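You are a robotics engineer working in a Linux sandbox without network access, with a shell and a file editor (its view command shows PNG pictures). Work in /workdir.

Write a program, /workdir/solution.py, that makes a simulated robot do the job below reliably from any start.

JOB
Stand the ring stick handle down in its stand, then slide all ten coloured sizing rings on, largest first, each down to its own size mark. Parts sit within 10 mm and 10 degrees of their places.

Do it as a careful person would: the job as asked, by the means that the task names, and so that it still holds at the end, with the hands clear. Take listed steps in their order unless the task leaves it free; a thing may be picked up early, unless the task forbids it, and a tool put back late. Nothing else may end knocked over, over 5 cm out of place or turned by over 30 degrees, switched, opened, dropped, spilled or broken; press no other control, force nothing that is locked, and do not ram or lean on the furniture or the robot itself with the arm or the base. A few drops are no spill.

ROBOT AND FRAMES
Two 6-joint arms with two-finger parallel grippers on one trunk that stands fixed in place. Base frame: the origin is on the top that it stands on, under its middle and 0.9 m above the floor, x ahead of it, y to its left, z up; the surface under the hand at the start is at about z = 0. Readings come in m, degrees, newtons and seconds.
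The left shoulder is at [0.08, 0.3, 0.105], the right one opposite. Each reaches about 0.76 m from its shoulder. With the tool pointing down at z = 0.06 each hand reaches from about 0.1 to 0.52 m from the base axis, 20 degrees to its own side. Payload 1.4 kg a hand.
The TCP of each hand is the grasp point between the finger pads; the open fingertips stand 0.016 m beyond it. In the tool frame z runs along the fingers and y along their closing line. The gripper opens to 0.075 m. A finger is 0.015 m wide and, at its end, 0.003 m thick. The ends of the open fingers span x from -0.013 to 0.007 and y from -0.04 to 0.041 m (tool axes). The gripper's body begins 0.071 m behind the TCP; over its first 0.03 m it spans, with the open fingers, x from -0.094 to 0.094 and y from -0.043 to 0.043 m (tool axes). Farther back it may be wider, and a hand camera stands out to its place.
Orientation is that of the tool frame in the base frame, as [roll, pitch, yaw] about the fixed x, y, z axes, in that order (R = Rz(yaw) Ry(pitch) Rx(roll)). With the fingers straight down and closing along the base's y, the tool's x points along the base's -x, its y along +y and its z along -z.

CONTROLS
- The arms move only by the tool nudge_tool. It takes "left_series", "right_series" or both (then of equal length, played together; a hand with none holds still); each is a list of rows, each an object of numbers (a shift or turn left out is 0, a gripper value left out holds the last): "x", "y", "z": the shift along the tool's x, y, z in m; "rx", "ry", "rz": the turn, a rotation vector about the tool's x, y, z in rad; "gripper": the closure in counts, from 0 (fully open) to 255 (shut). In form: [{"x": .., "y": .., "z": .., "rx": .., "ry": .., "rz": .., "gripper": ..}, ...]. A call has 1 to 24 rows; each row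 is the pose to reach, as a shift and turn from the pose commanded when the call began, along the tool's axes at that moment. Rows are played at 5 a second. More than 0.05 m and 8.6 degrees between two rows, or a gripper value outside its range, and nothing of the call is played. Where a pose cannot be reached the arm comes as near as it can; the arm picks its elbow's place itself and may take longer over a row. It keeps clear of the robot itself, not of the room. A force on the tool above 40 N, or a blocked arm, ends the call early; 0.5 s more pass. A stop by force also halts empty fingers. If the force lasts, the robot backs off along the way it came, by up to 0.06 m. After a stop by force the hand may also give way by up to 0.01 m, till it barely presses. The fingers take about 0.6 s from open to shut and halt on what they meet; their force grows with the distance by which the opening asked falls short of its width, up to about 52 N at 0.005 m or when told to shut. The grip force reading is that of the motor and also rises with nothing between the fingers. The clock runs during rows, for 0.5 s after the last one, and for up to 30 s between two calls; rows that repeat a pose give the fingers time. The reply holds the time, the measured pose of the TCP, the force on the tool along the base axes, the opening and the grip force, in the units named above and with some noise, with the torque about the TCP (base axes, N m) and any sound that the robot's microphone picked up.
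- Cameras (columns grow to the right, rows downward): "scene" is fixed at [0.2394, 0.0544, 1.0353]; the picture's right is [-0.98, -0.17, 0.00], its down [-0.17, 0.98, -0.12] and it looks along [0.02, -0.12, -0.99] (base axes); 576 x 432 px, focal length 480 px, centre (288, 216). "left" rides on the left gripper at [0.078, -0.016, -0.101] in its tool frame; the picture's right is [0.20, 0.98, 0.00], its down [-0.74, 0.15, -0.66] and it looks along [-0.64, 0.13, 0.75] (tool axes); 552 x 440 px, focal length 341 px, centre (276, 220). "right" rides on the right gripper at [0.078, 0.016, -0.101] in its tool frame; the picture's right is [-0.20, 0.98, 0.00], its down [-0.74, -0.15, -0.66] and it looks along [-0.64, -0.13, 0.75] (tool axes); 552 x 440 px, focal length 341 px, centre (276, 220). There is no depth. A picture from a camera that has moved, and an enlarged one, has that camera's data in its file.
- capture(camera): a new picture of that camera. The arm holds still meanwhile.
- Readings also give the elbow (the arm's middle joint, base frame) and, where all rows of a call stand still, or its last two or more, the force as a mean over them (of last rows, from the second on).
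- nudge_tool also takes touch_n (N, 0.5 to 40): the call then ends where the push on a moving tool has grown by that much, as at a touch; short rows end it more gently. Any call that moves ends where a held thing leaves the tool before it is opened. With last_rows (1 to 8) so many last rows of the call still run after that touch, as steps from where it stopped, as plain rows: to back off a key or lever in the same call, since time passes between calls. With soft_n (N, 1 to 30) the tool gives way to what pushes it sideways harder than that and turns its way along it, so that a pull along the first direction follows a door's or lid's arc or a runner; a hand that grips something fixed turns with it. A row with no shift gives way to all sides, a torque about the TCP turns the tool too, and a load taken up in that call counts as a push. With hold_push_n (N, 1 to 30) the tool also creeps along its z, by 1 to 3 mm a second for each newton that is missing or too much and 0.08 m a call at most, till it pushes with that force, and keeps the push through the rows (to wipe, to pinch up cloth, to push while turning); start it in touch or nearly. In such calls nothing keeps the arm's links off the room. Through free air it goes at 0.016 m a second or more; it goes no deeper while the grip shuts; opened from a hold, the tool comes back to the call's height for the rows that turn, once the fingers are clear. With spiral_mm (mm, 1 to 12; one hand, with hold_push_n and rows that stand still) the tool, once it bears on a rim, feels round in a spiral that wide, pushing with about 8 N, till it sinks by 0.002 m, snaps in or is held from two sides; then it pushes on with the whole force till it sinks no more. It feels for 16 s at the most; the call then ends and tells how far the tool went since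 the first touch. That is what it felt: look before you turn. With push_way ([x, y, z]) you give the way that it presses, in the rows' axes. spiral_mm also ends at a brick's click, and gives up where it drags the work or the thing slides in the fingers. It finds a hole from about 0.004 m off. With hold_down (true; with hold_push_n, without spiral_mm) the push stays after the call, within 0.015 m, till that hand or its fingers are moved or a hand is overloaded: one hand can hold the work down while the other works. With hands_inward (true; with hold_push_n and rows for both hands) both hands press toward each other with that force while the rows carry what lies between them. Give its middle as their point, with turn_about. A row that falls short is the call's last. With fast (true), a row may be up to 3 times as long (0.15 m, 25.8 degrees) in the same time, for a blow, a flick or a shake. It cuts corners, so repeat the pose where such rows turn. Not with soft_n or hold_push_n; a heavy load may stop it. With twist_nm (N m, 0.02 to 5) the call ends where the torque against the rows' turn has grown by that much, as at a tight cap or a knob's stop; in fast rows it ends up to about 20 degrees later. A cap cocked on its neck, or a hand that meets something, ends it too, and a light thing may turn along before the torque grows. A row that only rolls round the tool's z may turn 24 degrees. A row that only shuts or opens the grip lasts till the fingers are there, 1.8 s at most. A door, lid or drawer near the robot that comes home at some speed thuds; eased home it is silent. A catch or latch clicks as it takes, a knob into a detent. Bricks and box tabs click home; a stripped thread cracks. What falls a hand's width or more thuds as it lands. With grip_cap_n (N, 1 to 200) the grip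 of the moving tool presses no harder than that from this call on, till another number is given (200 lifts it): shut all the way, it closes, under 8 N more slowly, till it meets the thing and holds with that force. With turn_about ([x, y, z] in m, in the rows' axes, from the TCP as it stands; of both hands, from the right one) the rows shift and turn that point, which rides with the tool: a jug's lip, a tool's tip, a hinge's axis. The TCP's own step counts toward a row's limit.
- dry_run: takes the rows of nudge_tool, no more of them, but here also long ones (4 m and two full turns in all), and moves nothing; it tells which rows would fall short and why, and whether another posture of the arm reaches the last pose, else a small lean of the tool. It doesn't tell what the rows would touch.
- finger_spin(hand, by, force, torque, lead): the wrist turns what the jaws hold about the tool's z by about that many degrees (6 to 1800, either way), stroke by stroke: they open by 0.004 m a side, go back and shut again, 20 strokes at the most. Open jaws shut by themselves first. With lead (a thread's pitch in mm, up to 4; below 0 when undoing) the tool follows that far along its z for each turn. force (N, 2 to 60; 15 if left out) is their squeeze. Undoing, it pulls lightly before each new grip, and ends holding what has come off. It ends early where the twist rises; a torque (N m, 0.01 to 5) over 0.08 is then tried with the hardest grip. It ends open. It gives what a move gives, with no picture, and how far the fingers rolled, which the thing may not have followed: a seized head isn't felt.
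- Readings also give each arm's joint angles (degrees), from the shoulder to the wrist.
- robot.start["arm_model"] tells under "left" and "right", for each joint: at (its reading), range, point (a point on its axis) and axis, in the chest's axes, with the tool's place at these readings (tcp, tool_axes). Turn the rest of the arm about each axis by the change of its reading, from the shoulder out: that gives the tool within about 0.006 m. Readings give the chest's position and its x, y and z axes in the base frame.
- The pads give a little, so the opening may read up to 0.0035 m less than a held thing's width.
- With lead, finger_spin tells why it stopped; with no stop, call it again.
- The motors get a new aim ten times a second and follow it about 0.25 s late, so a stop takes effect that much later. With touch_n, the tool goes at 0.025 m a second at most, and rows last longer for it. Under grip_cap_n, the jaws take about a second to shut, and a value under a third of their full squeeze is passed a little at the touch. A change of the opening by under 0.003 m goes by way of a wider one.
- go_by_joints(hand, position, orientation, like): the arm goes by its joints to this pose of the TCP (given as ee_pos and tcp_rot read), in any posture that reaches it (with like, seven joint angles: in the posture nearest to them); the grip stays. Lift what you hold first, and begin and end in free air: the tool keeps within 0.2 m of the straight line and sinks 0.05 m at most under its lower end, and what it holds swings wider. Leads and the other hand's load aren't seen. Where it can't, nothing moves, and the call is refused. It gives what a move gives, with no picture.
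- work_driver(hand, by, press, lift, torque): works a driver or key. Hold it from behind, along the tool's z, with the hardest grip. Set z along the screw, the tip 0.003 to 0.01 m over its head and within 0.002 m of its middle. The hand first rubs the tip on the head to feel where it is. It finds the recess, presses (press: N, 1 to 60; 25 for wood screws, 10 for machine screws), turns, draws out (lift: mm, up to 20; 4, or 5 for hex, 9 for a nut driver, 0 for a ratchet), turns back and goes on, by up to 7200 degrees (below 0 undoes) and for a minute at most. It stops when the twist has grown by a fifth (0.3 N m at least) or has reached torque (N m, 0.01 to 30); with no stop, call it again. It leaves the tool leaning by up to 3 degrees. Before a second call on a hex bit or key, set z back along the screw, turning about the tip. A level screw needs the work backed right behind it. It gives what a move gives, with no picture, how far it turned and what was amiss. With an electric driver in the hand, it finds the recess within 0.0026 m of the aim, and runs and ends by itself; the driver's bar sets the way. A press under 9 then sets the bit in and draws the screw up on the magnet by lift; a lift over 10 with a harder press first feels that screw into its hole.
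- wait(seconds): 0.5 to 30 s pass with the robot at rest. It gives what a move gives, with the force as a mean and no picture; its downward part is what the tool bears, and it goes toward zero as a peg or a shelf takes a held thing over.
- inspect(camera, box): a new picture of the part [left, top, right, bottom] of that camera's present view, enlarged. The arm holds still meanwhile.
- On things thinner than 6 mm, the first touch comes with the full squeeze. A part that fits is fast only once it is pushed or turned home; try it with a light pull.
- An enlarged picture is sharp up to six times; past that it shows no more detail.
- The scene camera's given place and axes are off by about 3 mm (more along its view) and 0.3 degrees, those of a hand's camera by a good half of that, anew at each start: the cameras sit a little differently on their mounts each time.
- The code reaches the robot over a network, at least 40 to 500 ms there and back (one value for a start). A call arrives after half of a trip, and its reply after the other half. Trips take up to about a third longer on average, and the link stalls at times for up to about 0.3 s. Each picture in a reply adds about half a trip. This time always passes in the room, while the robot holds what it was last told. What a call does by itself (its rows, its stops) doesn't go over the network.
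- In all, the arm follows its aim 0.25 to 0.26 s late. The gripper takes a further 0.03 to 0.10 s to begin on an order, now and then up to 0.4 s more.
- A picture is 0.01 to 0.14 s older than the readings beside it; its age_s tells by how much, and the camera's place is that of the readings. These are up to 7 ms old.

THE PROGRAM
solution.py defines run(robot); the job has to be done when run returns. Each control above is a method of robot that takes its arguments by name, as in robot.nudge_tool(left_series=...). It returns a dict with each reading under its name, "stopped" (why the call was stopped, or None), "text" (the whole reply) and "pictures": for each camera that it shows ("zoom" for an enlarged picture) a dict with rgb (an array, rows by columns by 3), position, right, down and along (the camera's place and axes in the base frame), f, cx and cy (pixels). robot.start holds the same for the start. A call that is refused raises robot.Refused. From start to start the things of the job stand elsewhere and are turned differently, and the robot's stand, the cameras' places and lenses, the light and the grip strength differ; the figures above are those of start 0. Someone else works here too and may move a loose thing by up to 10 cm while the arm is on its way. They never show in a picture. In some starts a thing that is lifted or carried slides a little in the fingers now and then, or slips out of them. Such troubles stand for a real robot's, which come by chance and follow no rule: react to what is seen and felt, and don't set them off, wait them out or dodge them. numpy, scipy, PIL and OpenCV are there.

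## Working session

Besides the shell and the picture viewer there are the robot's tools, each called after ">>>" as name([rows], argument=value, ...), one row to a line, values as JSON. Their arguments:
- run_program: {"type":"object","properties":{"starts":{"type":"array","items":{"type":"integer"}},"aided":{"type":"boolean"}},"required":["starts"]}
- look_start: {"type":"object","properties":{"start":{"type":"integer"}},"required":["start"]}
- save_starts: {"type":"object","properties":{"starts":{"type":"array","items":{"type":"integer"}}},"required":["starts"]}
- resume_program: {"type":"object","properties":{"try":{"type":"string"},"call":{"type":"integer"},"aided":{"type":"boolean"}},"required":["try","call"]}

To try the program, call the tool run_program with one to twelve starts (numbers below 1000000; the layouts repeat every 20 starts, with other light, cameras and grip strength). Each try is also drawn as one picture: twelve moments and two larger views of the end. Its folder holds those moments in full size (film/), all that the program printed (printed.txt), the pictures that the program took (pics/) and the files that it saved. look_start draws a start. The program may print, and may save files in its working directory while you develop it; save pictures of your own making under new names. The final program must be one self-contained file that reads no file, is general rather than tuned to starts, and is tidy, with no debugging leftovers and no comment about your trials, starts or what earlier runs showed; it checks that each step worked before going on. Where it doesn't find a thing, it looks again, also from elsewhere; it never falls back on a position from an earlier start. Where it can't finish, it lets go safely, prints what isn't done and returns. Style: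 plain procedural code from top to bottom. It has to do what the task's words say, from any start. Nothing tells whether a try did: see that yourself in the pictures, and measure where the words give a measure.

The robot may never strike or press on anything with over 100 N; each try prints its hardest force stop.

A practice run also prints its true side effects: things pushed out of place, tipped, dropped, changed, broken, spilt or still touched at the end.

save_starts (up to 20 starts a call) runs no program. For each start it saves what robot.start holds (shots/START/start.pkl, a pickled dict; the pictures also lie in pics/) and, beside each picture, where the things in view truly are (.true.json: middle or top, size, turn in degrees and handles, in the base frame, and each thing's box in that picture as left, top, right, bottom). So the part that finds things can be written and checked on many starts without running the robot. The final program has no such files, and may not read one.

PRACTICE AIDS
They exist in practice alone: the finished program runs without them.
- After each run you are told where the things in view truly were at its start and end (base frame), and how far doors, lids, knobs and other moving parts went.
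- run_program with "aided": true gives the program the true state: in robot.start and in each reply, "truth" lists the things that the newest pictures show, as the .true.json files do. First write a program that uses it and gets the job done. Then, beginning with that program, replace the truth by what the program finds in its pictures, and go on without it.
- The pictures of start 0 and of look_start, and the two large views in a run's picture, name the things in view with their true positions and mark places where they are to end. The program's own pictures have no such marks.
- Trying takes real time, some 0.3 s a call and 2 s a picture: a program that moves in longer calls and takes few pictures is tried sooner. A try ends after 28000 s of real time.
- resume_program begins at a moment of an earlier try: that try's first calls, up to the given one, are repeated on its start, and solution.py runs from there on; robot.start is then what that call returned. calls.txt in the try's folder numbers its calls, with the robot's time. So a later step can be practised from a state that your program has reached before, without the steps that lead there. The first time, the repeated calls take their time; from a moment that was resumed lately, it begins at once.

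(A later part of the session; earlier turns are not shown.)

View /workdir/pics/sc0.png

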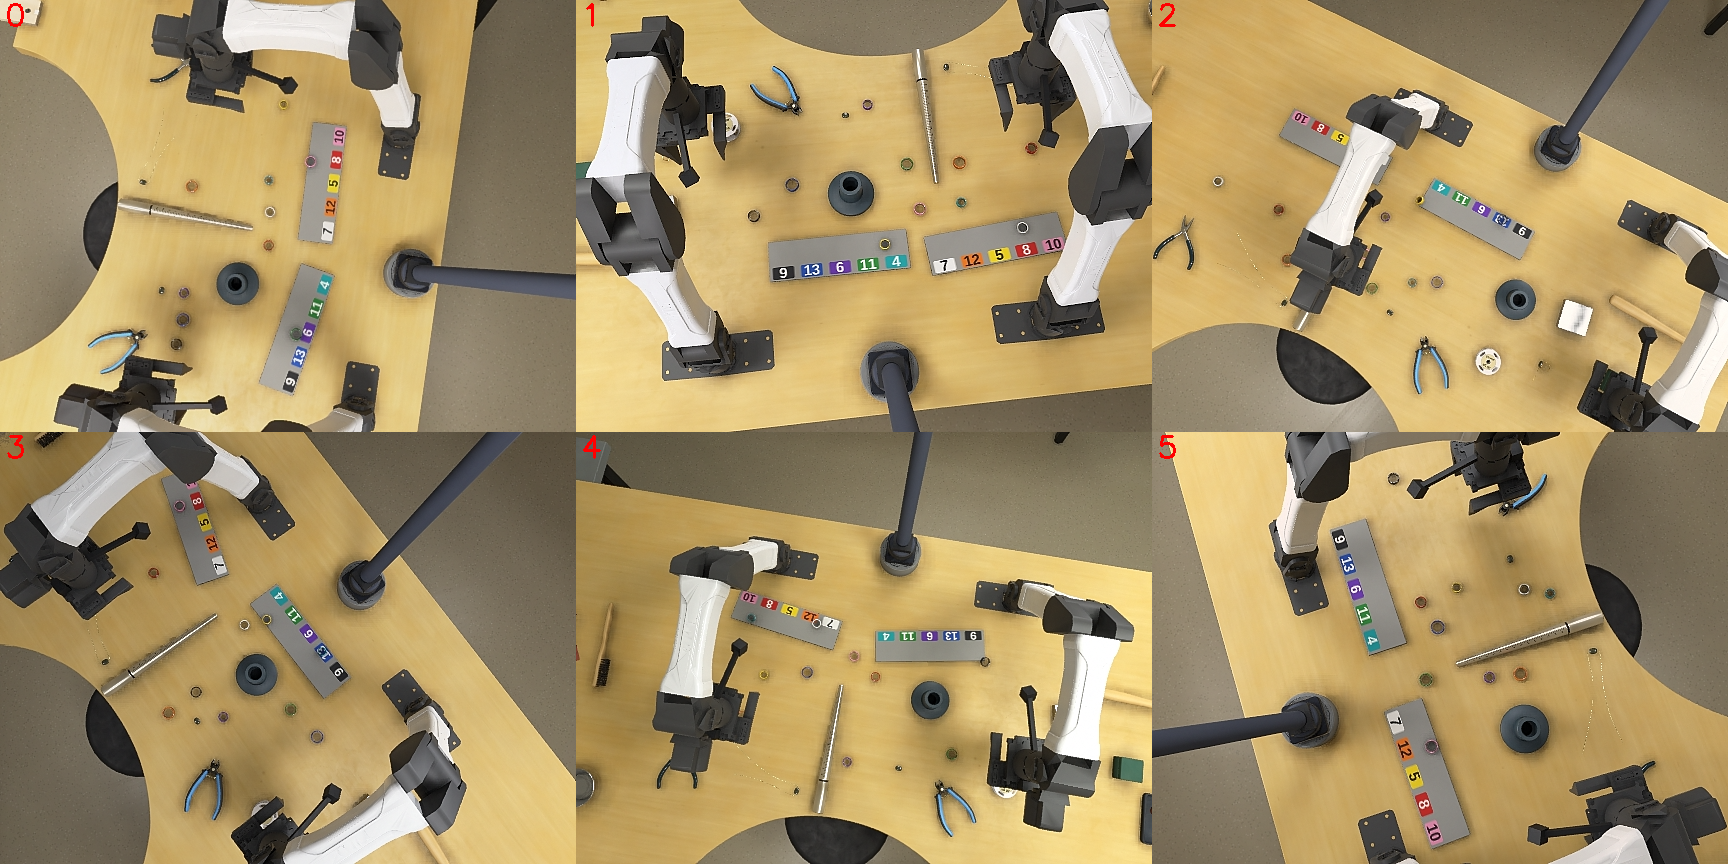

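View /workdir/pics/sc1.png

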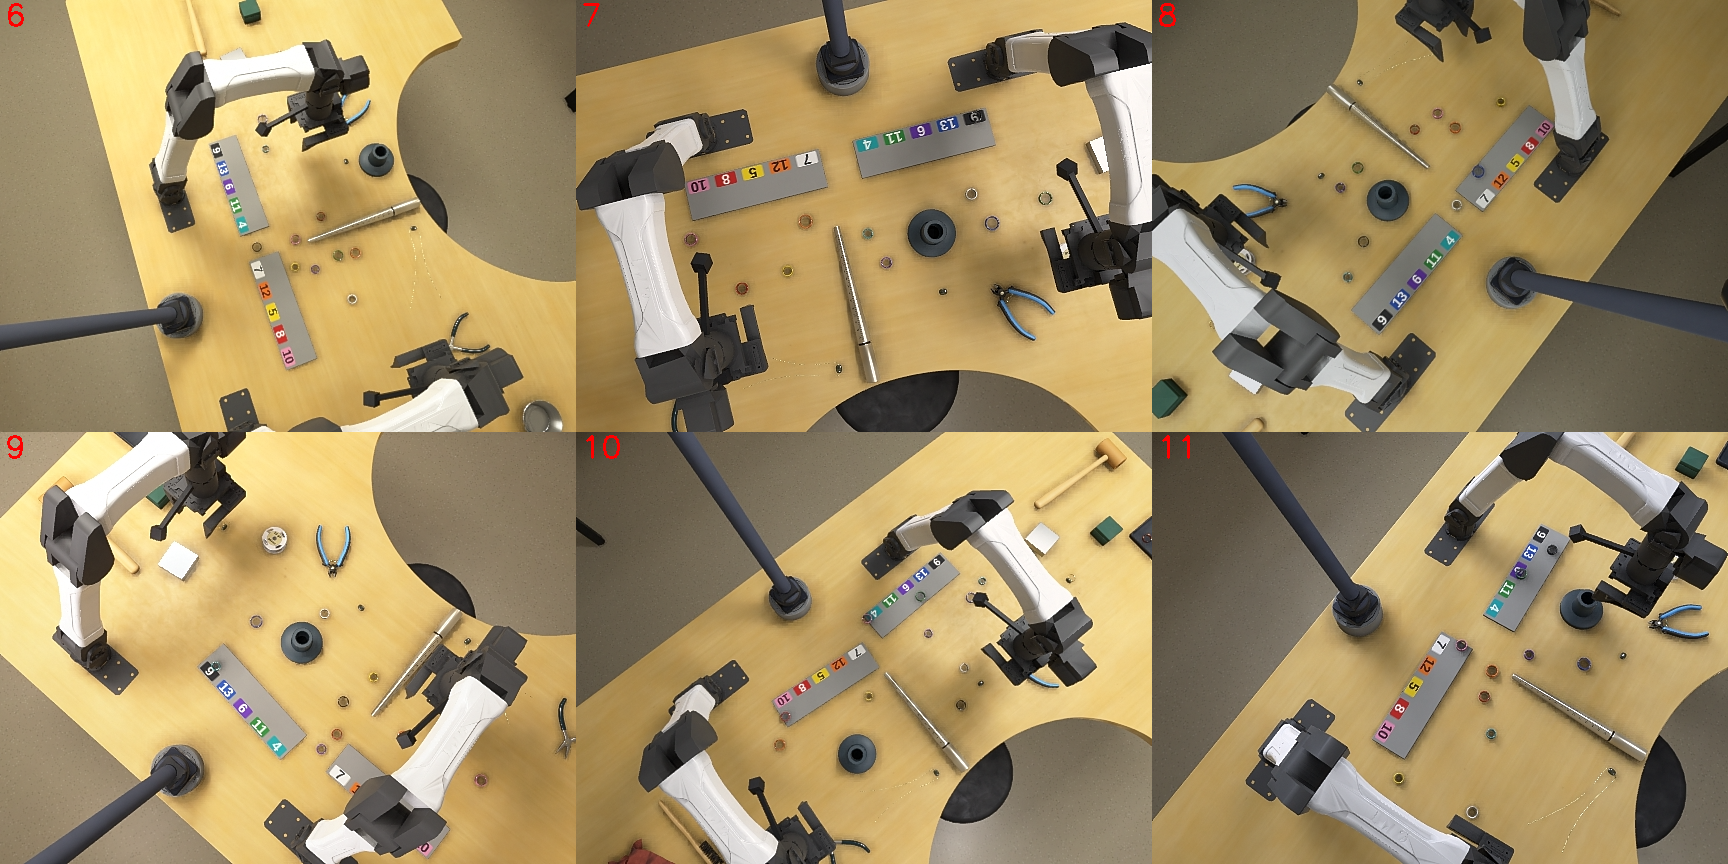

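View /workdir/pics/sc2.png

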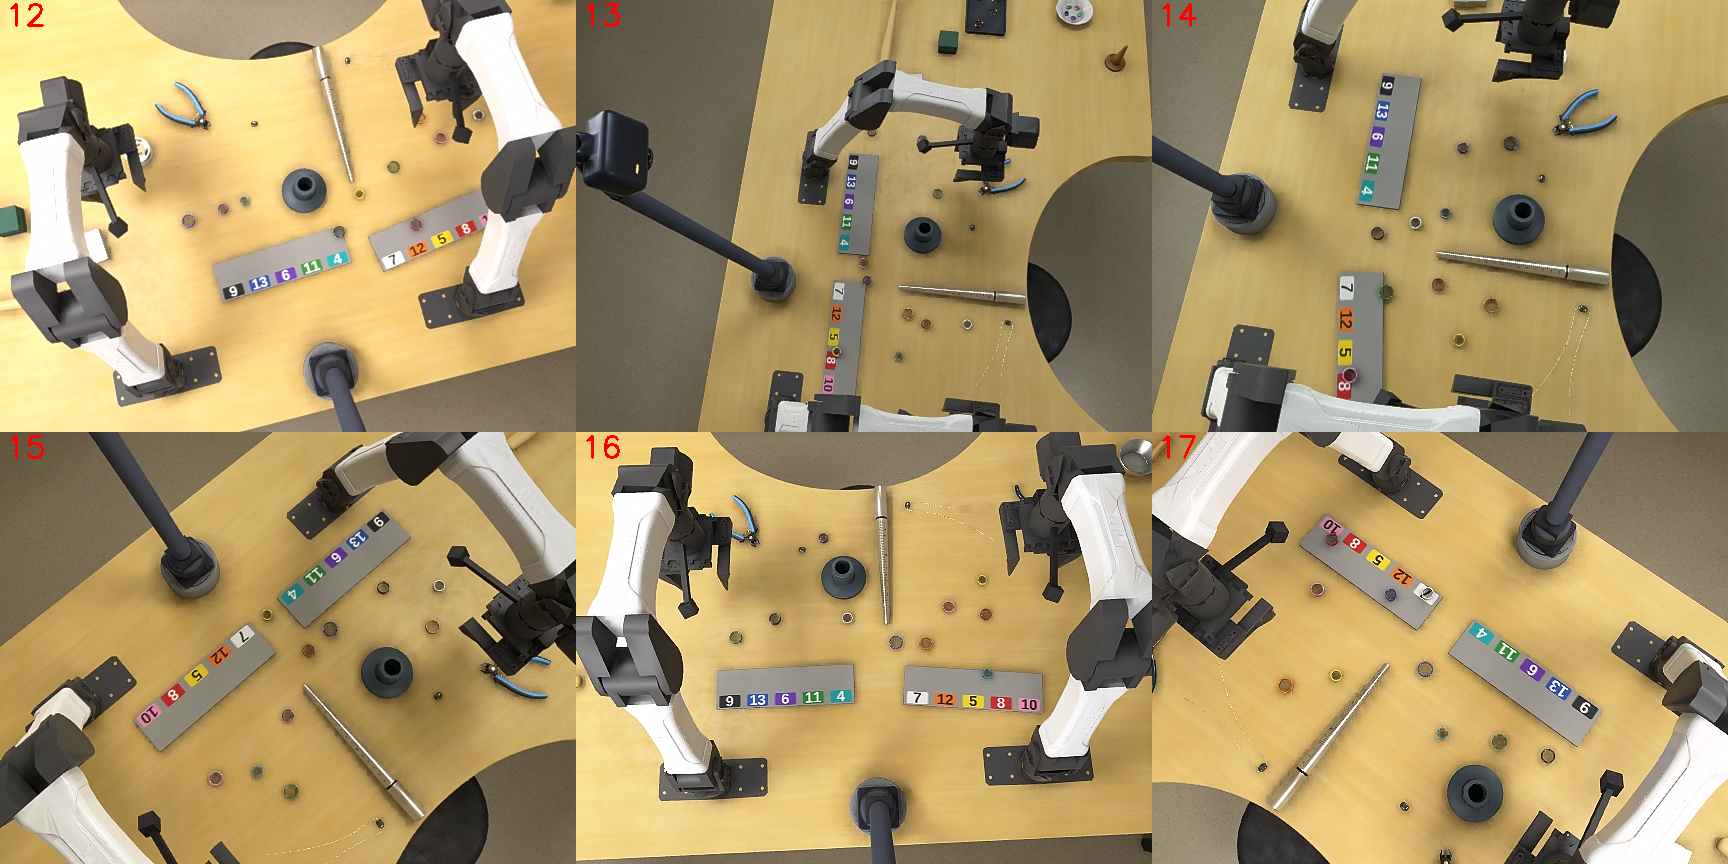

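```bash
cd /workdir; cat > solution.py <<'EOF'
import numpy as np, pickle, time
def run(robot):
    log=[]
    def rec(name,r):
        log.append((name,r)); print('==',name,time.time()%1000,list(r.get('pictures',{}).keys()),[k for k in r if k not in robot.start]); print(r['text'] if len(log)<9 or name[0]=='!' else r['text'][:130]); return r
    print([a for a in dir(robot) if not a.startswith('_')])
    rec('z1',robot.inspect(camera='scene',box=[110,160,270,280]))
    rec('z2',robot.inspect(camera='scene',box=[200,200,296,272]))
    rec('cap',robot.capture(camera='left'))
    rec('z3',robot.inspect(camera='left',box=[40,90,132,163]))
    rec('n',robot.nudge_tool(left_series=[{'z':-0.02},{'z':-0.04}]))
    rec('dry',robot.dry_run(left_series=[{'z':-0.3}]))
    rec('g',robot.go_by_joints(hand='right',position=[0.36,-0.036,0.06],orientation=[180,0,180]))
    rec('w',robot.wait(seconds=0.5))
    rec('cap',robot.capture(camera='right'))
    rec('z',robot.inspect(camera='right',box=[184,100,368,246]))
    rec('g',robot.go_by_joints(hand='right',position=[0.55,-0.036,0.08],orientation=[180,0,180]))
    rec('cap',robot.capture(camera='right'))
    rec('g',robot.go_by_joints(hand='right',position=[0.36,0.085,0.11],orientation=[180,0,180]))
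    rec('cap',robot.capture(camera='right'))
    rec('g',robot.go_by_joints(hand='right',position=[0.36,-0.2,0.15],orientation=[180,0,180]))
    from scipy.spatial.transform import Rotation as Ro
    R=np.array([[0,0,1],[1,0,0],[0,1,0]],float).T
    R=Ro.from_euler('z',30,degrees=True).as_matrix()@Ro.from_euler('x',-10,degrees=True).as_matrix()@R
    rec('!g',robot.go_by_joints(hand='right',position=[0.3,0.0,0.3],orientation=list(Ro.from_matrix(R).as_euler('xyz',degrees=True))))
    rec('z',robot.inspect(camera='scene',box=[100,80,356,272]))
    for k in range(1):
        rec('!n',robot.nudge_tool(right_series=[{'rz':(i+1)*np.pi/24,'gripper':255} for i in range(12)]))
    rec('z',robot.inspect(camera='scene',box=[100,80,356,272]))
    rec('cap',robot.capture(camera='right'))
    pickle.dump(log,open('log.pkl','wb'))
EOF
```

```text
(no output)
```

>>> run_program(starts=[0], aided=true)

```text
start 0: the program crashed; ended at 5 s after 11 calls; force stops 0; side effects: none; picture: runs/002_start0/film.png
truly, at the start (base frame, m): ring stick stand middle [0.35, 0.085, 0.03], turned -100.0 degrees; ring stick middle [0.487, -0.036, 0.01], turned 90.0 degrees; black sizing ring middle [0.453, 0.231, 0.004], turned 115.0 degrees; blue sizing ring middle [0.45, 0.179, 0.004], turned 158.0 degrees; purple sizing ring middle [0.459, 0.124, 0.004], turned 56.0 degrees; green sizing ring middle [0.21, 0.166, 0.01], turned 33.0 degrees; teal sizing ring middle [0.326, -0.147, 0.004], turned 75.0 degrees; white sizing ring middle [0.311, -0.078, 0.004], turned 143.0 degrees; orange sizing ring middle [0.489, -0.103, 0.004], turned 159.0 degrees; yellow sizing ring middle [0.325, -0.321, 0.004], turned 13.0 degrees; red sizing ring middle [0.301, -0.006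, 0.004], turned -164.0 degrees; pink sizing ring middle [0.244, -0.202, 0.01], turned -164.0 degrees; brass wire spool middle [0.502, 0.37, 0.011], turned -90.0 degrees; wire nippers handle middle [0.555, 0.276, 0.007], turned to 20.0 degrees (shut 20.0, open 0.0); wire nippers middle [0.575, 0.245, 0.007], turned -142.0 degrees; wrapped bead ring middle [0.455, 0.487, 0.004], turned -90.0 degrees
truly, at the end (base frame, m): ring stick stand middle [0.35, 0.085, 0.03], turned -100.0 degrees; ring stick middle [0.487, -0.036, 0.01], turned 90.0 degrees; black sizing ring middle [0.453, 0.231, 0.004], turned 115.0 degrees; blue sizing ring middle [0.45, 0.179, 0.004], turned 158.0 degrees; purple sizing ring middle [0.459, 0.124, 0.004], turned 56.0 degrees; green sizing ring middle [0.21, 0.166, 0.01], turned 33.0 degrees; teal sizing ring middle [0.326, -0.147, 0.004], turned 75.0 degrees; white sizing ring middle [0.311, -0.078, 0.004], turned 143.0 degrees; orange sizing ring middle [0.489, -0.103, 0.004], turned 159.0 degrees; yellow sizing ring middle [0.325, -0.321, 0.004], turned 13.0 degrees; red sizing ring middle [0.301, -0.006, 0.004], turned -164.0 degrees; brass wire spool middle [0.502, 0.37, 0.011], turned -90.0 degrees; ring size board middle [0.21, -0.163, 0.003], turned -87.0 degrees; wire nippers handle middle [0.555, 0.276, 0.007], turned to 20.0 degrees (shut 20.0, open 0.0); stone bead middle [0.507, 0.128, 0.003], turned -94.0 degrees; ring size board middle [0.21, 0.155, 0.003], turned -100.0 degrees
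truly, parts that move: wire nippers handle turns from 20 (shut) to 0 (open) degrees: 20 at the start, 20 to 20 on the way, 20 at the end; chain-nose pliers handle turns from 34 (shut) to 0 (open) degrees: 34 at the start, 34 to 34 on the way, 34 at the end
 by 0.3 m and 0.0 degrees; no clear posture reaches the last pose from here)
== g 625.2078738212585 [] []
clock: 3.3
left_ee_pos: [0.4019, 0.2935, 0.1515]
left_tcp_rot: [-179.0, 1.5, -179.5]
left_force: [-8.1, -0.4, -5.4]
left_torque: [0.0, -0.18, 0.02]
left_width: 0.0752
left_grip_force: 0.1
left_joint angles: [0.5, 25.2, 0.0, 67.4, 85.9, 89.1, 1.0]
left_elbow: [0.1934, 0.2984, 0.3456]
right_ee_pos: [0.3489, -0.0375, 0.0617]
right_tcp_rot: [179.9, -1.3, -176.2]
right_force: [-7.5, -4.2, -1.5]
right_torque: [0.04, 0.06, 0.11]
right_width: 0.0748
right_grip_force: 0.0
right_joint angles: [38.2, 36.8, 0.0, 70.5, 73.7, 89.2, 34.5]
right_elbow: [0.2005, -0.1897, 0.3178]
chest position: [0.0, 0.0002, 0.1049]
chest axes: [[1.0, 0.0001, 0.0], [-0.0001, 1.0, 0.0], [0.0, 0.0, 1.0]]
== w 625.5751221179962 [] ['left_mean force', 'right_mean force']
clock: 4.4
left_ee_pos: [0.402, 0.2935, 0.1515]
left_tcp_rot: [-179.0, 1.5, -179.5]
left_force: [-7.9, -0.1, -4.9]
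left_mean force: [-7.91, 0.18, -4.1]
left_torque: [0.0, -0.14, -0.03]
left_width: 0.0752
left_grip_force: 0.1
left_joint angles: [0.5, 25.2, 0.0, 67.4, 85.9, 89.1, 1.0]
left_elbow: [0.1934, 0.2984, 0.3456]
right_ee_pos: [0.3509, -0.0363, 0.0621]
right_tcp_rot: [179.8, -1.0, -178.6]
right_force: [-6.3, -3.2, -2.0]
right_mean force: [-6.57, -3.9, -1.89]
right_torque: [0.01, 0.15, 0.07]
right_width: 0.0748
right_grip_force: 0.1
right_joint angles: [38.0, 36.8, 0.0, 70.3, 73.6, 89.2, 36.6]
right_elbow: [0.2005, -0.1897, 0.3178]
chest position: [0.0, 0.0002, 0.1049]
chest axes: [[1.0, 0.0, 0.0], [0.0, 1.0, 0.0], [0.0, 0.0, 1.0]]
== cap 626.1077461242676 ['right'] ['taken']
taken
== z 626.5303926467896 ['zoom'] ['3.00 times; it has an f, cx and cy of its own']
3.00 times; it has an f, cx and cy of its own
Traceback (most recent call last):
  File "solution.py", line 17, in run
    rec('g',robot.go_by_joints(hand='right',position=[0.55,-0.036,0.08],orientation=[180,0,180]))
            ~~~~~~~~~~~~~~~~~~^^^^^^^^^^^^^^^^^^^^^^^^^^^^^^^^^^^^^^^^^^^^^^^^^^^^^^^^^^^^^^^^^^
Refused: it found no way there; nothing moved
```

```bash
cd /workdir; ls -R runs/002_start0 | head -50; head -60 runs/002_start0/printed.txt; cat runs/002_start0/calls.txt; cat runs/002_start0/pics/*zoom*.json
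```

```text
runs/002_start0:
calls.txt
film
film.png
pics
printed.txt
solution.py

runs/002_start0/film:
00_0s.png
01_0s.png
02_0s.png
03_0s.png
04_0s.png
05_0s.png
06_5s.png
07_5s.png
08_5s.png
09_5s.png
10_5s.png
11_5s.png

runs/002_start0/pics:
000_left.json
000_left.png
000_right.json
000_right.png
000_scene.json
000_scene.png
001_zoom.json
001_zoom.png
002_zoom.json
002_zoom.png
003_left.json
003_left.png
004_zoom.json
004_zoom.png
009_right.json
009_right.png
010_zoom.json
010_zoom.png
['Refused', 'start']
== z1 623.103743314743 ['zoom'] ['3.60 times; it has an f, cx and cy of its own']
3.60 times; it has an f, cx and cy of its own
== z2 623.5075793266296 ['zoom'] ['6.00 times; it has an f, cx and cy of its own']
6.00 times; it has an f, cx and cy of its own
== cap 623.8868751525879 ['left'] ['taken']
taken
== z3 624.2756369113922 ['zoom'] ['6.00 times; it has an f, cx and cy of its own']
6.00 times; it has an f, cx and cy of its own
== n 624.6314396858215 [] ["left joints allow a turn about the tool's z of"]
clock: 1.9
left_ee_pos: [0.4023, 0.2933, 0.1524]
left_tcp_rot: [-179.0, 1.8, -179.5]
left_force: [-8.6, 0.0, -3.7]
left_torque: [-0.03, -0.11, 0.04]
left_width: 0.0752
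left_grip_force: 0.1
left_joint angles: [0.5, 25.0, 0.0, 67.4, 85.7, 89.1, 1.1]
left_elbow: [0.1934, 0.2984, 0.3456]
right_ee_pos: [0.3963, -0.2927, 0.1258]
right_tcp_rot: [179.0, -1.5, 179.6]
right_force: [-0.1, 0.3, 0.8]
right_torque: [0.0, -0.01, 0.01]
right_width: 0.0748
right_grip_force: 0.0
right_joint angles: [0.6, 25.9, 0.0, 72.8, 82.8, 89.0, 1.0]
right_elbow: [0.1965, -0.3002, 0.3448]
left joints allow a turn about the tool's z of: [120.0, -120.0]
chest position: [0.0, 0.0002, 0.1049]
chest axes: [[1.0, 0.0, 0.0], [0.0, 1.0, 0.0], [0.0, 0.0, 1.0]]
== dry 624.7412617206573 [] ['left hand would fall short']
left hand would fall short: row 1 (row 1: joint 4 at its end (1 is at the shoulder); short by 0.3 m and 0.0 degrees; no clear posture reaches the last pose from here)
== g 625.2078738212585 [] []
clock: 3.3
left_ee_pos: [0.4019, 0.2935, 0.1515]
left_tcp_rot: [-179.0, 1.5, -179.5]
left_force: [-8.1, -0.4, -5.4]
left_torque: [0.0, -0.18, 0.02]
left_width: 0.0752
left_grip_force: 0.1
left_joint angles: [0.5, 25.2, 0.0, 67.4, 85.9, 89.1, 1.0]
left_elbow: [0.1934, 0.2984, 0.3456]
right_ee_pos: [0.3489, -0.0375, 0.0617]
right_tcp_rot: [179.9, -1.3, -176.2]
right_force: [-7.5, -4.2, -1.5]
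right_torque: [0.04, 0.06, 0.11]
right_width: 0.0748
right_grip_force: 0.0
right_joint angles: [38.2, 36.8, 0.0, 70.5, 73.7, 89.2, 34.5]
right_elbow: [0.2005, -0.1897, 0.3178]
chest position: [0.0, 0.0002, 0.1049]
chest axes: [[1.0, 0.0001, 0.0], [-0.0001, 1.0, 0.0], [0.0, 0.0, 1.0]]
== w 625.5751221179962 [] ['left_mean force', 'right_mean force']
clock: 4.4
left_ee_pos: [0.402, 0.2935, 0.1515]
left_tcp_rot: [-179.0, 1.5, -179.5]
left_force: [-7.9, -0.1, -4.9]
left_mean force: [-7.91, 0.18, -4.1]
left_torque: [0.0, -0.14, -0.03]
left_width: 0.0752
1 0.1 s inspect
2 0.3 s inspect
3 0.5 s capture
4 0.8 s inspect
5 1.9 s nudge_tool
6 2.0 s dry_run
7 3.3 s go_by_joints
8 4.4 s wait
9 4.5 s capture
10 4.7 s inspect
{"position": [0.2394, 0.0544, 1.0353], "right": [-0.9847, -0.1742, 0.0], "down": [-0.1728, 0.977, -0.1247], "along": [0.0217, -0.1228, -0.9922], "f": 1729.2, "cx": 640.8, "cy": 201.6, "age_s": 0.135}{"position": [0.2394, 0.0544, 1.0353], "right": [-0.9847, -0.1742, 0.0], "down": [-0.1728, 0.977, -0.1247], "along": [0.0217, -0.1228, -0.9922], "f": 2882.0, "cx": 528.0, "cy": 96.0, "age_s": 0.134}{"position": [0.3211, 0.2776, 0.2119], "right": [-0.211, 0.9774, -0.015], "down": [0.7428, 0.1703, 0.6474], "along": [0.6354, 0.1255, -0.7619], "f": 2045.8, "cx": 1416.0, "cy": 781.0, "age_s": 0.118}{"position": [0.2743, -0.0225, 0.1639], "right": [0.1796, 0.9837, -0.0008], "down": [0.7536, -0.1371, 0.6429], "along": [0.6323, -0.116, -0.7659], "f": 1022.9, "cx": 276.0, "cy": 361.0, "age_s": 0.118}
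```

```bash
cd /workdir; cat > mont.py <<'EOF'
import sys,numpy as np,cv2,os
def mont(files,out,cols=3,w=552,h=440,labels=True):
    ims=[]
    for f in files:
        im=cv2.imread(f) if isinstance(f,str) else f
        s=min(w/im.shape[1],h/im.shape[0])
        im=cv2.resize(im,None,fx=s,fy=s,interpolation=cv2.INTER_AREA if s<1 else cv2.INTER_CUBIC)
        c=np.zeros((h,w,3),np.uint8); c[:im.shape[0],:im.shape[1]]=im[:h,:w]
        if labels and isinstance(f,str): cv2.putText(c,os.path.basename(f)[:-4],(3,14),0,0.5,(0,0,255),1)
        ims.append(c)
    while len(ims)%cols: ims.append(ims[0]*0)
    cv2.imwrite(out,np.vstack([np.hstack(ims[i:i+cols]) for i in range(0,len(ims),cols)]))
if __name__=='__main__':
    cols=int(sys.argv[1]); w=int(sys.argv[2])
    mont(sys.argv[3:],'/workdir/pics/m.png',cols,w,int(w*440/552))
EOF
python3 mont.py 3 552 runs/002_start0/pics/0{01,02,03,04,09,10}*.png
```

```text
(no output)
```

View /workdir/pics/m.png

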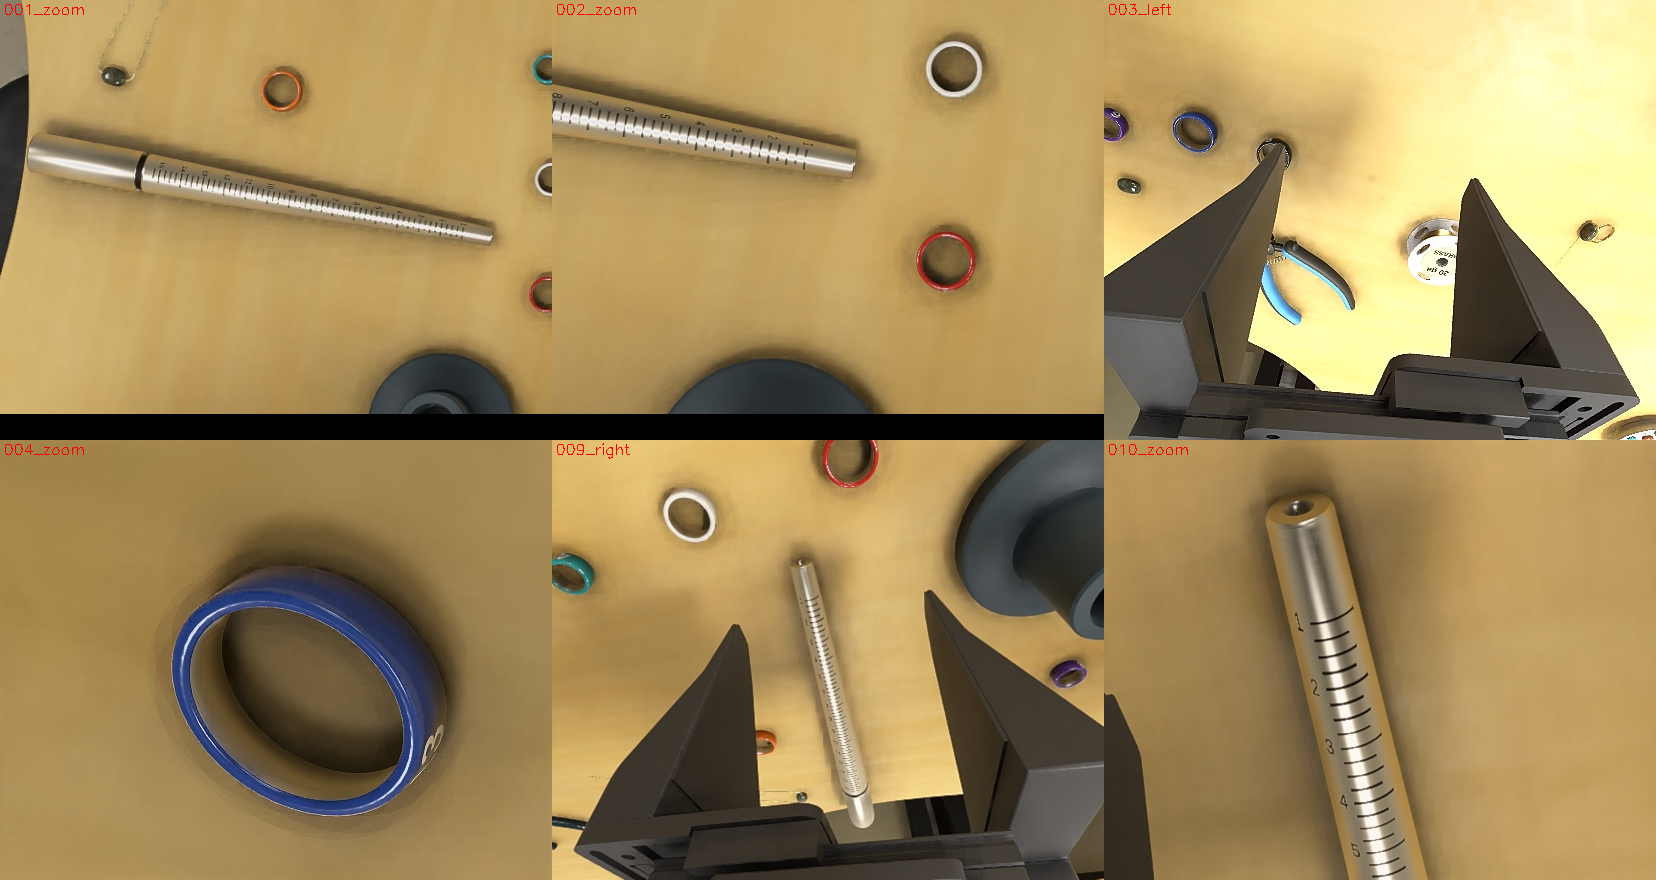

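```bash
cd /workdir; cat > kin0.py <<'EOF'
import pickle,numpy as np
from scipy.spatial.transform import Rotation as Ro
np.set_printoptions(precision=4,suppress=True,linewidth=150)
for st in (0,5):
  s=pickle.load(open(f'shots/{st}/start.pkl','rb'))
  for h in ('left','right'):
    m=s['arm_model'][h]
    idx=[0,1,3,4,5,6]
    at=np.array(m['at'])[idx];P=np.array(m['point'])[idx]+s['chest position'];A=np.array(m['axis'])[idx]
    q=np.array([0,0,90,90,90,0.])
    R=np.eye(3);t=np.zeros(3)
    print(h)
    for i in range(6):
        print(R@P[i]+t,R@A[i])
        Ri=Ro.from_rotvec(A[i]/np.linalg.norm(A[i])*np.radians(q[i]-at[i])).as_matrix()
        t=t+R@(P[i]-Ri@P[i]);R=R@Ri
    print(R@(np.array(m['tcp'])+s['chest position'])+t);print(R@np.array(m['tool_axes']).T)
    Rt=Ro.from_euler('xyz',s[h+'_tcp_rot'],degrees=True).as_matrix()
    p=s['pictures'][h]
    print('cam',Rt.T@(p['position']-s[h+'_ee_pos']),Rt.T@p['right'],Rt.T@p['down'],Rt.T@p['along'])
for st in range(20):
  s=pickle.load(open(f'shots/{st}/start.pkl','rb'))
  for h in ('left',):
    Rt=Ro.from_euler('xyz',s[h+'_tcp_rot'],degrees=True).as_matrix()
    p=s['pictures'][h]
    print('cam',Rt.T@(p['position']-s[h+'_ee_pos']),Rt.T@p['right'],Rt.T@p['along'],p['f'])
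EOF
python3 kin0.py
```

```text
left
[0.06   0.3002 0.064 ] [ 0.  0. -1.]
[0.08   0.3002 0.1049] [-0.  1.  0.]
[0.08   0.3001 0.3689] [-0.  1.  0.]
[0.3249 0.3002 0.4289] [-0.  1.  0.]
[0.3645 0.3002 0.355 ] [1. 0. 0.]
[0.325  0.3002 0.3196] [-0.  0.  1.]
[0.281  0.3002 0.1887]
[[-1.     -0.      0.    ]
 [ 0.      1.     -0.    ]
 [-0.0001  0.     -1.    ]]
cam [ 0.0787 -0.0165 -0.1007] [0.2029 0.9792 0.0009] [-0.7387  0.1536 -0.6563] [-0.6428  0.1325  0.7545]
right
[ 0.06   -0.2998  0.064 ] [0. 0. 1.]
[ 0.08   -0.2998  0.1049] [-0.0001  1.      0.    ]
[ 0.08   -0.2998  0.369 ] [-0.0001  1.     -0.    ]
[ 0.3249 -0.2998  0.4289] [-0.0001  1.      0.    ]
[ 0.3645 -0.2998  0.3549] [-1.     -0.0001 -0.    ]
[ 0.325  -0.2998  0.3196] [-0. -0. -1.]
[ 0.281  -0.2998  0.1886]
[[-1.     -0.0001 -0.    ]
 [-0.0001  1.     -0.    ]
 [-0.     -0.     -1.    ]]
cam [ 0.0785  0.0163 -0.1004] [-0.2033  0.9792  0.0017] [-0.7383 -0.1523 -0.6571] [-0.6431 -0.1347  0.7539]
left
[0.0601 0.3    0.064 ] [ 0.  0. -1.]
[0.0801 0.3    0.1049] [0. 1. 0.]
[0.0801 0.3    0.369 ] [0. 1. 0.]
[0.3251 0.2999 0.4289] [ 0.  1. -0.]
[0.3646 0.3    0.3549] [ 1. -0. -0.]
[0.3251 0.3    0.3196] [-0.  0.  1.]
[0.2811 0.3    0.1886]
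[[-1.     -0.0001  0.    ]
 [ 0.      1.     -0.    ]
 [ 0.      0.     -1.    ]]
cam [ 0.0775 -0.0156 -0.1014] [ 0.2017  0.9794 -0.0006] [-0.7393  0.1519 -0.6561] [-0.6424  0.1327  0.7547]
right
[ 0.0601 -0.3     0.064 ] [0. 0. 1.]
[ 0.0801 -0.2999  0.1049] [0. 1. 0.]
[ 0.0801 -0.2999  0.369 ] [0. 1. 0.]
[ 0.3251 -0.2999  0.429 ] [0. 1. 0.]
[ 0.3646 -0.3     0.3549] [-1.  0. -0.]
[ 0.325  -0.3     0.3196] [ 0.  0. -1.]
[ 0.2811 -0.2999  0.1887]
[[-1.  0.  0.]
 [ 0.  1.  0.]
 [ 0.  0. -1.]]
cam [ 0.0779  0.0172 -0.1004] [-0.2038  0.979   0.0003] [-0.7382 -0.1534 -0.6568] [-0.6431 -0.134   0.754 ]
cam [ 0.0787 -0.0165 -0.1007] [0.2029 0.9792 0.0009] [-0.6428  0.1325  0.7545] 341.0
cam [ 0.077  -0.0169 -0.101 ] [ 0.2013  0.9795 -0.0013] [-0.6426  0.133   0.7546] 341.0
cam [ 0.0778 -0.0152 -0.1016] [0.2032 0.9791 0.0001] [-0.6435  0.1335  0.7537] 341.0
cam [ 0.0782 -0.0167 -0.1012] [ 0.2033  0.9791 -0.001 ] [-0.6417  0.1341  0.7551] 341.0
cam [ 0.0777 -0.0168 -0.1008] [ 0.2044  0.9789 -0.0013] [-0.6424  0.1351  0.7544] 341.0
cam [ 0.0775 -0.0156 -0.1014] [ 0.2017  0.9794 -0.0006] [-0.6424  0.1327  0.7547] 341.0
cam [ 0.0773 -0.0158 -0.1013] [ 0.2013  0.9794 -0.0001] [-0.643   0.1322  0.7544] 341.0
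cam [ 0.0785 -0.0168 -0.1013] [0.2042 0.9789 0.001 ] [-0.6426  0.1332  0.7545] 341.0
cam [ 0.0777 -0.0168 -0.1013] [0.2038 0.979  0.0011] [-0.6433  0.1332  0.7539] 341.0
cam [ 0.0782 -0.0158 -0.1017] [0.2036 0.979  0.0014] [-0.6433  0.1326  0.754 ] 341.0
cam [ 0.0786 -0.0155 -0.1017] [0.2034 0.9791 0.0007] [-0.6422  0.1328  0.755 ] 341.0
cam [ 0.0772 -0.0164 -0.1011] [ 0.2024  0.9792 -0.0002] [-0.6432  0.1332  0.754 ] 341.0
cam [ 0.0779 -0.0155 -0.1015] [ 0.2051  0.9787 -0.0002] [-0.6424  0.1347  0.7545] 341.0
cam [ 0.078  -0.0152 -0.101 ] [0.2025 0.9793 0.0004] [-0.6429  0.1326  0.7545] 341.0
cam [ 0.0774 -0.0166 -0.1013] [0.2049 0.9788 0.    ] [-0.6421  0.1344  0.7549] 341.0
cam [ 0.0773 -0.0159 -0.1012] [0.2034 0.9791 0.0013] [-0.6444  0.1329  0.7531] 341.0
cam [ 0.0782 -0.0155 -0.1012] [ 0.2027  0.9792 -0.0006] [-0.6424  0.1334  0.7547] 341.0
cam [ 0.077  -0.0156 -0.1014] [0.2032 0.9792 0.0003] [-0.643   0.1332  0.7541] 341.0
cam [ 0.0771 -0.0162 -0.1015] [ 0.2024  0.9793 -0.002 ] [-0.6422  0.1343  0.7547] 341.0
cam [ 0.078  -0.016  -0.1014] [ 0.2036  0.979  -0.0004] [-0.6416  0.1339  0.7552] 341.0
```

```bash
cd /workdir; cat > kin.py <<'EOF'
import numpy as np
from scipy.spatial.transform import Rotation
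SIDE={'left':1.0,'right':-1.0}
DOWN=np.diag([-1.0,1.0,-1.0])
LIMITS=np.array([[-148,173],[-88,118],[16,175],[-88,88],[2,178],[-118,118]],float)
UPPER,FORE,FORE_RISE=0.264,0.25224,13.76
WRIST=np.array([-0.044,0,-0.1663])
def rot(axis,deg):
    c,s=np.cos(np.radians(deg)),np.sin(np.radians(deg))
    if axis=='x': return np.array([[1,0,0],[0,c,-s],[0,s,c]])
    if axis=='y': return np.array([[c,0,s],[0,1,0],[-s,0,c]])
    return np.array([[c,-s,0],[s,c,0],[0,0,1]])
def fk(hand,q,links=False):
    s=SIDE[hand]
    R=rot('z',-s*q[0]); sh=np.array([0.06,0.3*s,0.105])+R@[0.02,0,0]
    R=R@rot('y',q[1]); el=sh+R@[0,0,UPPER]
    R=R@rot('y',q[2]-90); w1=el+R@[0.245,0,0.06]
    R=R@rot('y',q[3]-90); w2=w1+R@[0,0,-0.074]
    R=R@rot('x',s*(q[4]-90))@rot('z',s*q[5])@DOWN
    if links: return sh,el,w1,w2,w2-R@WRIST,R
    return w2-R@WRIST,R
def ik(hand,p,R):
    s=SIDE[hand]
    w=p+R@WRIST-[0.06,0.3*s,0.105]
    yaw=np.degrees(np.arctan2(w[1],w[0]))
    M=rot('z',-yaw)@R@DOWN
    pitch=np.arctan2(M[0,2],M[2,2]); a=-np.degrees(np.arcsin(np.clip(M[1,2],-1,1))); b=np.degrees(np.arctan2(M[1,0],M[1,1]))
    r=np.hypot(w[0],w[1])-0.02+0.074*np.sin(pitch); z=w[2]+0.074*np.cos(pitch)
    c=(r*r+z*z-UPPER**2-FORE**2)/(2*UPPER*FORE)
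    if abs(c)>1: return None
    bend=np.arccos(c)
    q2=np.degrees(np.arctan2(r,z)-np.arctan2(FORE*np.sin(bend),UPPER+FORE*np.cos(bend)))
    q3=np.degrees(bend)+FORE_RISE
    return np.array([-s*yaw,q2,q3,np.degrees(pitch)+180-q2-q3,90+s*a,s*b])
def margin(hand,p,R):
    q=ik(hand,p,R)
    return -99 if q is None else min((q-LIMITS[:,0]).min(),(LIMITS[:,1]-q).min())
def ori(heading,tilt):
    return rot('z',heading)@rot('y',-tilt)@DOWN
def rpy(R): return [float(v) for v in Rotation.from_matrix(R).as_euler('xyz',degrees=True)]
def pose(r,h): return np.array(r[h+'_ee_pos']),Rotation.from_euler('xyz',r[h+'_tcp_rot'],degrees=True).as_matrix()
def joints(r,h): return np.array(r[h+'_joint angles'])[[0,1,3,4,5,6]]
EOF
cat > t.py <<'EOF'
from kin import *
import pickle
np.set_printoptions(precision=4,suppress=True,linewidth=150)
s=pickle.load(open('shots/0/start.pkl','rb'))
for h in SIDE:
    print(fk(h,joints(s,h))[0],s[h+'_ee_pos'],ik(h,*pose(s,h)),joints(s,h))
    q=np.array([20,30,70,40,60,50.]);print(ik(h,*fk(h,q)))
for z in (0.305,0.25,0.12,0.005):
  print('z',z)
  for tilt in (-90,-70,-50,-40,-30,0,20,30,35,40,45,50,55,60,70,90):
    out=''
    for d in np.arange(0.1,0.76,0.02):
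        best=max((margin('left',np.array([0.06+d,0.3,z])-ori(hd,tilt)@[0,0,0.011],ori(hd,tilt)),hd) for hd in range(0,181,5))
        m0=margin('left',np.array([0.06+d,0.3,z])-ori(0,tilt)@[0,0,0.011],ori(0,tilt))
        out+= '#' if m0>2 else ('+' if best[0]>2 else '.')
    print('%4d'%tilt,out)
print('     1    2    3    4    5    6    7')
EOF
python3 t.py
cat > e1.py <<'EOF'
import pickle
def run(robot):
    log=[]
    def rec(r):
        log.append(r); return r
    def go(h,p,R):
        print(h,p,ik(h,np.array(p),R))
        try:
            robot.go_by_joints(hand=h,position=[float(v) for v in p],orientation=rpy(R))
        except robot.Refused as e: print(e)
        return rec(robot.wait(seconds=1.5))
    def zoom(cam,pic,P,k):
        d=np.array(P)-pic['position'];u=pic['cx']+pic['f']*d@pic['right']/(d@pic['along']);v=pic['cy']+pic['f']*d@pic['down']/(d@pic['along'])
        H,W=pic['rgb'].shape[:2];w=W/k;h=H/k
        l=int(np.clip(u-w/2,0,W-w));t=int(np.clip(v-h/2,0,H-h))
        return rec(robot.inspect(camera=cam,box=[l,t,int(l+w),int(t+h)]))
    sc=robot.start['pictures']['scene']
    for roll in (90,0,-90):
        R=ori(60,90)@rot('z',roll)
        p=np.array([0.27,0.07,0.36])
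        go('right',p,R)
        for g in (0,185):
            rec(robot.nudge_tool(right_series=[{'gripper':g}]*3))
            zoom('scene',sc,p-R[:,2]*0.06,2.5)
            zoom('scene',sc,p-R[:,2]*0.01,6)
    rec(robot.capture(camera='right'))
    rec(robot.nudge_tool(right_series=[{'gripper':255}]*3))
    r=rec(robot.capture(camera='right'))
    rec(robot.inspect(camera='right',box=[230,130,322,203]))
    pickle.dump(log,open('log.pkl','wb'))
EOF
cat kin.py e1.py > solution.py
```

```text
[0.3984 0.2937 0.1104] [0.3987, 0.2934, 0.1104] [ 0.5357 25.2491 77.0324 78.2022 89.0911  1.0358] [ 0.5 25.2 77.1 78.2 89.1  1. ]
[20.     30.     69.9992 40.0008 60.     50.    ]
[ 0.3962 -0.2928  0.1257] [0.3963, -0.2929, 0.1258] [ 0.575  25.8968 72.7794 82.8065 88.9746  0.9749] [ 0.6 25.9 72.8 82.8 89.   1. ]
[20.     30.     69.9992 40.0008 60.     50.    ]
z 0.305
 -90 .................................
 -70 ......+++++++++++++++............
 -50 .........+++++++++...............
 -40 .................................
 -30 .................................
   0 .................................
  20 .................................
  30 .................................
  35 .......########..................
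  40 ....##############...............
  45 ...#################.............
  50 .####################............
  55 .######################..........
  60 ..#######################........
  70 ...########################......
  90 ....############################.
z 0.25
 -90 .................................
 -70 .....++++++++++++++++++..........
 -50 ......+++++++++++++++............
 -40 .......+++++++++++++.............
 -30 ..........+.+++..................
   0 .................................
  20 .................................
  30 ....##############...............
  35 ..##################.............
  40 .####################............
  45 #######################..........
  50 .#######################.........
  55 .#########################.......
  60 ..#########################......
  70 ...##########################....
  90 .....############################
z 0.12
 -90 ++++++...........................
 -70 ...+++++++++++++++++++++++.......
 -50 ...++++++++++++++++++++++........
 -40 ...+++++++++++++++++++++.........
 -30 ...++++++++++++++++++++..........
   0 ##############+++................
  20 #####################............
  30 #######################..........
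  35 #########################........
  40 ##########################.......
  45 ###########################......
  50 .###########################.....
  55 .############################....
  60 ..+###########################...
  70 ...++###########################.
  90 ........+++++####################
z 0.005
 -90 ++++++++++.......................
 -70 #+++++++++++++++++++++++++.......
 -50 ####++++++++++++++++++++++.......
 -40 #######+++++++++++++++++++.......
 -30 ##########+++++++++++++++........
   0 ###################+++...........
  20 #######################..........
  30 ##########################.......
  35 ###########################......
  40 +###########################.....
  45 ++###########################....
  50 .+++##########################...
  55 .+++++++#######################..
  60 ..++++++++######################.
  70 ...+++++++++#####################
  90 ................++++++###########
     1    2    3    4    5    6    7
```

>>> run_program(starts=[0], aided=true)

```text
start 0: the program ran to its end; ended at 25 s after 28 calls; force stops 0; side effects: none; picture: runs/003_start0/film.png
truly, at the start (base frame, m): ring stick stand middle [0.35, 0.085, 0.03], turned -100.0 degrees; ring stick middle [0.487, -0.036, 0.01], turned 90.0 degrees; black sizing ring middle [0.453, 0.231, 0.004], turned 115.0 degrees; blue sizing ring middle [0.45, 0.179, 0.004], turned 158.0 degrees; purple sizing ring middle [0.459, 0.124, 0.004], turned 56.0 degrees; green sizing ring middle [0.21, 0.166, 0.01], turned 33.0 degrees; teal sizing ring middle [0.326, -0.147, 0.004], turned 75.0 degrees; white sizing ring middle [0.311, -0.078, 0.004], turned 143.0 degrees; orange sizing ring middle [0.489, -0.103, 0.004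], turned 159.0 degrees; yellow sizing ring middle [0.325, -0.321, 0.004], turned 13.0 degrees; red sizing ring middle [0.301, -0.006, 0.004], turned -164.0 degrees; pink sizing ring middle [0.244, -0.202, 0.01], turned -164.0 degrees; brass wire spool middle [0.502, 0.37, 0.011], turned -90.0 degrees; wire nippers handle middle [0.555, 0.276, 0.007], turned to 20.0 degrees (shut 20.0, open 0.0); wire nippers middle [0.575, 0.245, 0.007], turned -142.0 degrees; wrapped bead ring middle [0.455, 0.487, 0.004], turned -90.0 degrees
truly, at the end (base frame, m): ring stick stand middle [0.35, 0.085, 0.03], turned -100.0 degrees; ring stick middle [0.487, -0.036, 0.01], turned 90.0 degrees; black sizing ring middle [0.453, 0.231, 0.004], turned 115.0 degrees; blue sizing ring middle [0.45, 0.179, 0.004], turned 158.0 degrees; purple sizing ring middle [0.459, 0.124, 0.004], turned 56.0 degrees; green sizing ring middle [0.21, 0.166, 0.01], turned 33.0 degrees; teal sizing ring middle [0.326, -0.147, 0.004], turned 75.0 degrees; white sizing ring middle [0.311, -0.078, 0.004], turned 143.0 degrees; orange sizing ring middle [0.489, -0.103, 0.004], turned 159.0 degrees; yellow sizing ring middle [0.325, -0.321, 0.004], turned 13.0 degrees; red sizing ring middle [0.301, -0.006, 0.004], turned -164.0 degrees; pink sizing ring middle [0.244, -0.202, 0.01], turned -164.0 degrees; brass wire spool middle [0.502, 0.37, 0.011], turned -90.0 degrees; wire nippers handle middle [0.555, 0.276, 0.007], turned to 20.0 degrees (shut 20.0, open 0.0); wire nippers middle [0.575, 0.245, 0.007], turned -142.0 degrees; wrapped bead ring middle [0.455, 0.487, 0.004], turned -90.0 degrees
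truly, parts that move: wire nippers handle turns from 20 (shut) to 0 (open) degrees: 20 at the start, 20 to 20 on the way, 20 at the end
right [0.27 0.07 0.36] [ 51.03812431 -18.52205305 121.22011777 -12.69806471  81.03812431
  90.        ]
right [0.27 0.07 0.36] [ 6.06930681e+01 -1.81969391e+01  1.10939974e+02 -2.74303500e+00
  9.06930681e+01  4.24402529e-17]
solution.py:63: UserWarning: Gimbal lock detected. Setting third angle to zero since it is not possible to uniquely determine all angles.
  go('right',p,R)
right [0.27 0.07 0.36] [ 70.30917608 -18.28343675 121.06035587 -12.77691912 100.30917608
 -90.        ]
```

```bash
cd /workdir; ls runs/003_start0/pics/*.png | xargs -n1 basename | tr '\n' ' '; python3 mont.py 3 552 runs/003_start0/pics/0{07,15,23,08,16,24,25,27,28}*.png
```

```text
000_left.png 000_right.png 000_scene.png 004_zoom.png 005_zoom.png 008_zoom.png 009_zoom.png 014_zoom.png 015_zoom.png 017_zoom.png 018_zoom.png 023_zoom.png 024_zoom.png 027_zoom.png 028_zoom.png 029_right.png 031_right.png 032_zoom.png [ WARN:0@0.009] global loadsave.cpp:275 findDecoder imread_('runs/003_start0/pics/007*.png'): can't open/read file: check file path/integrity
Traceback (most recent call last):
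  File "/workdir/mont.py", line 15, in <module>
    mont(sys.argv[3:],'/workdir/pics/m.png',cols,w,int(w*440/552))
    ~~~~^^^^^^^^^^^^^^^^^^^^^^^^^^^^^^^^^^^^^^^^^^^^^^^^^^^^^^^^^^
  File "/workdir/mont.py", line 6, in mont
    s=min(w/im.shape[1],h/im.shape[0])
            ^^^^^^^^
AttributeError: 'NoneType' object has no attribute 'shape'
```

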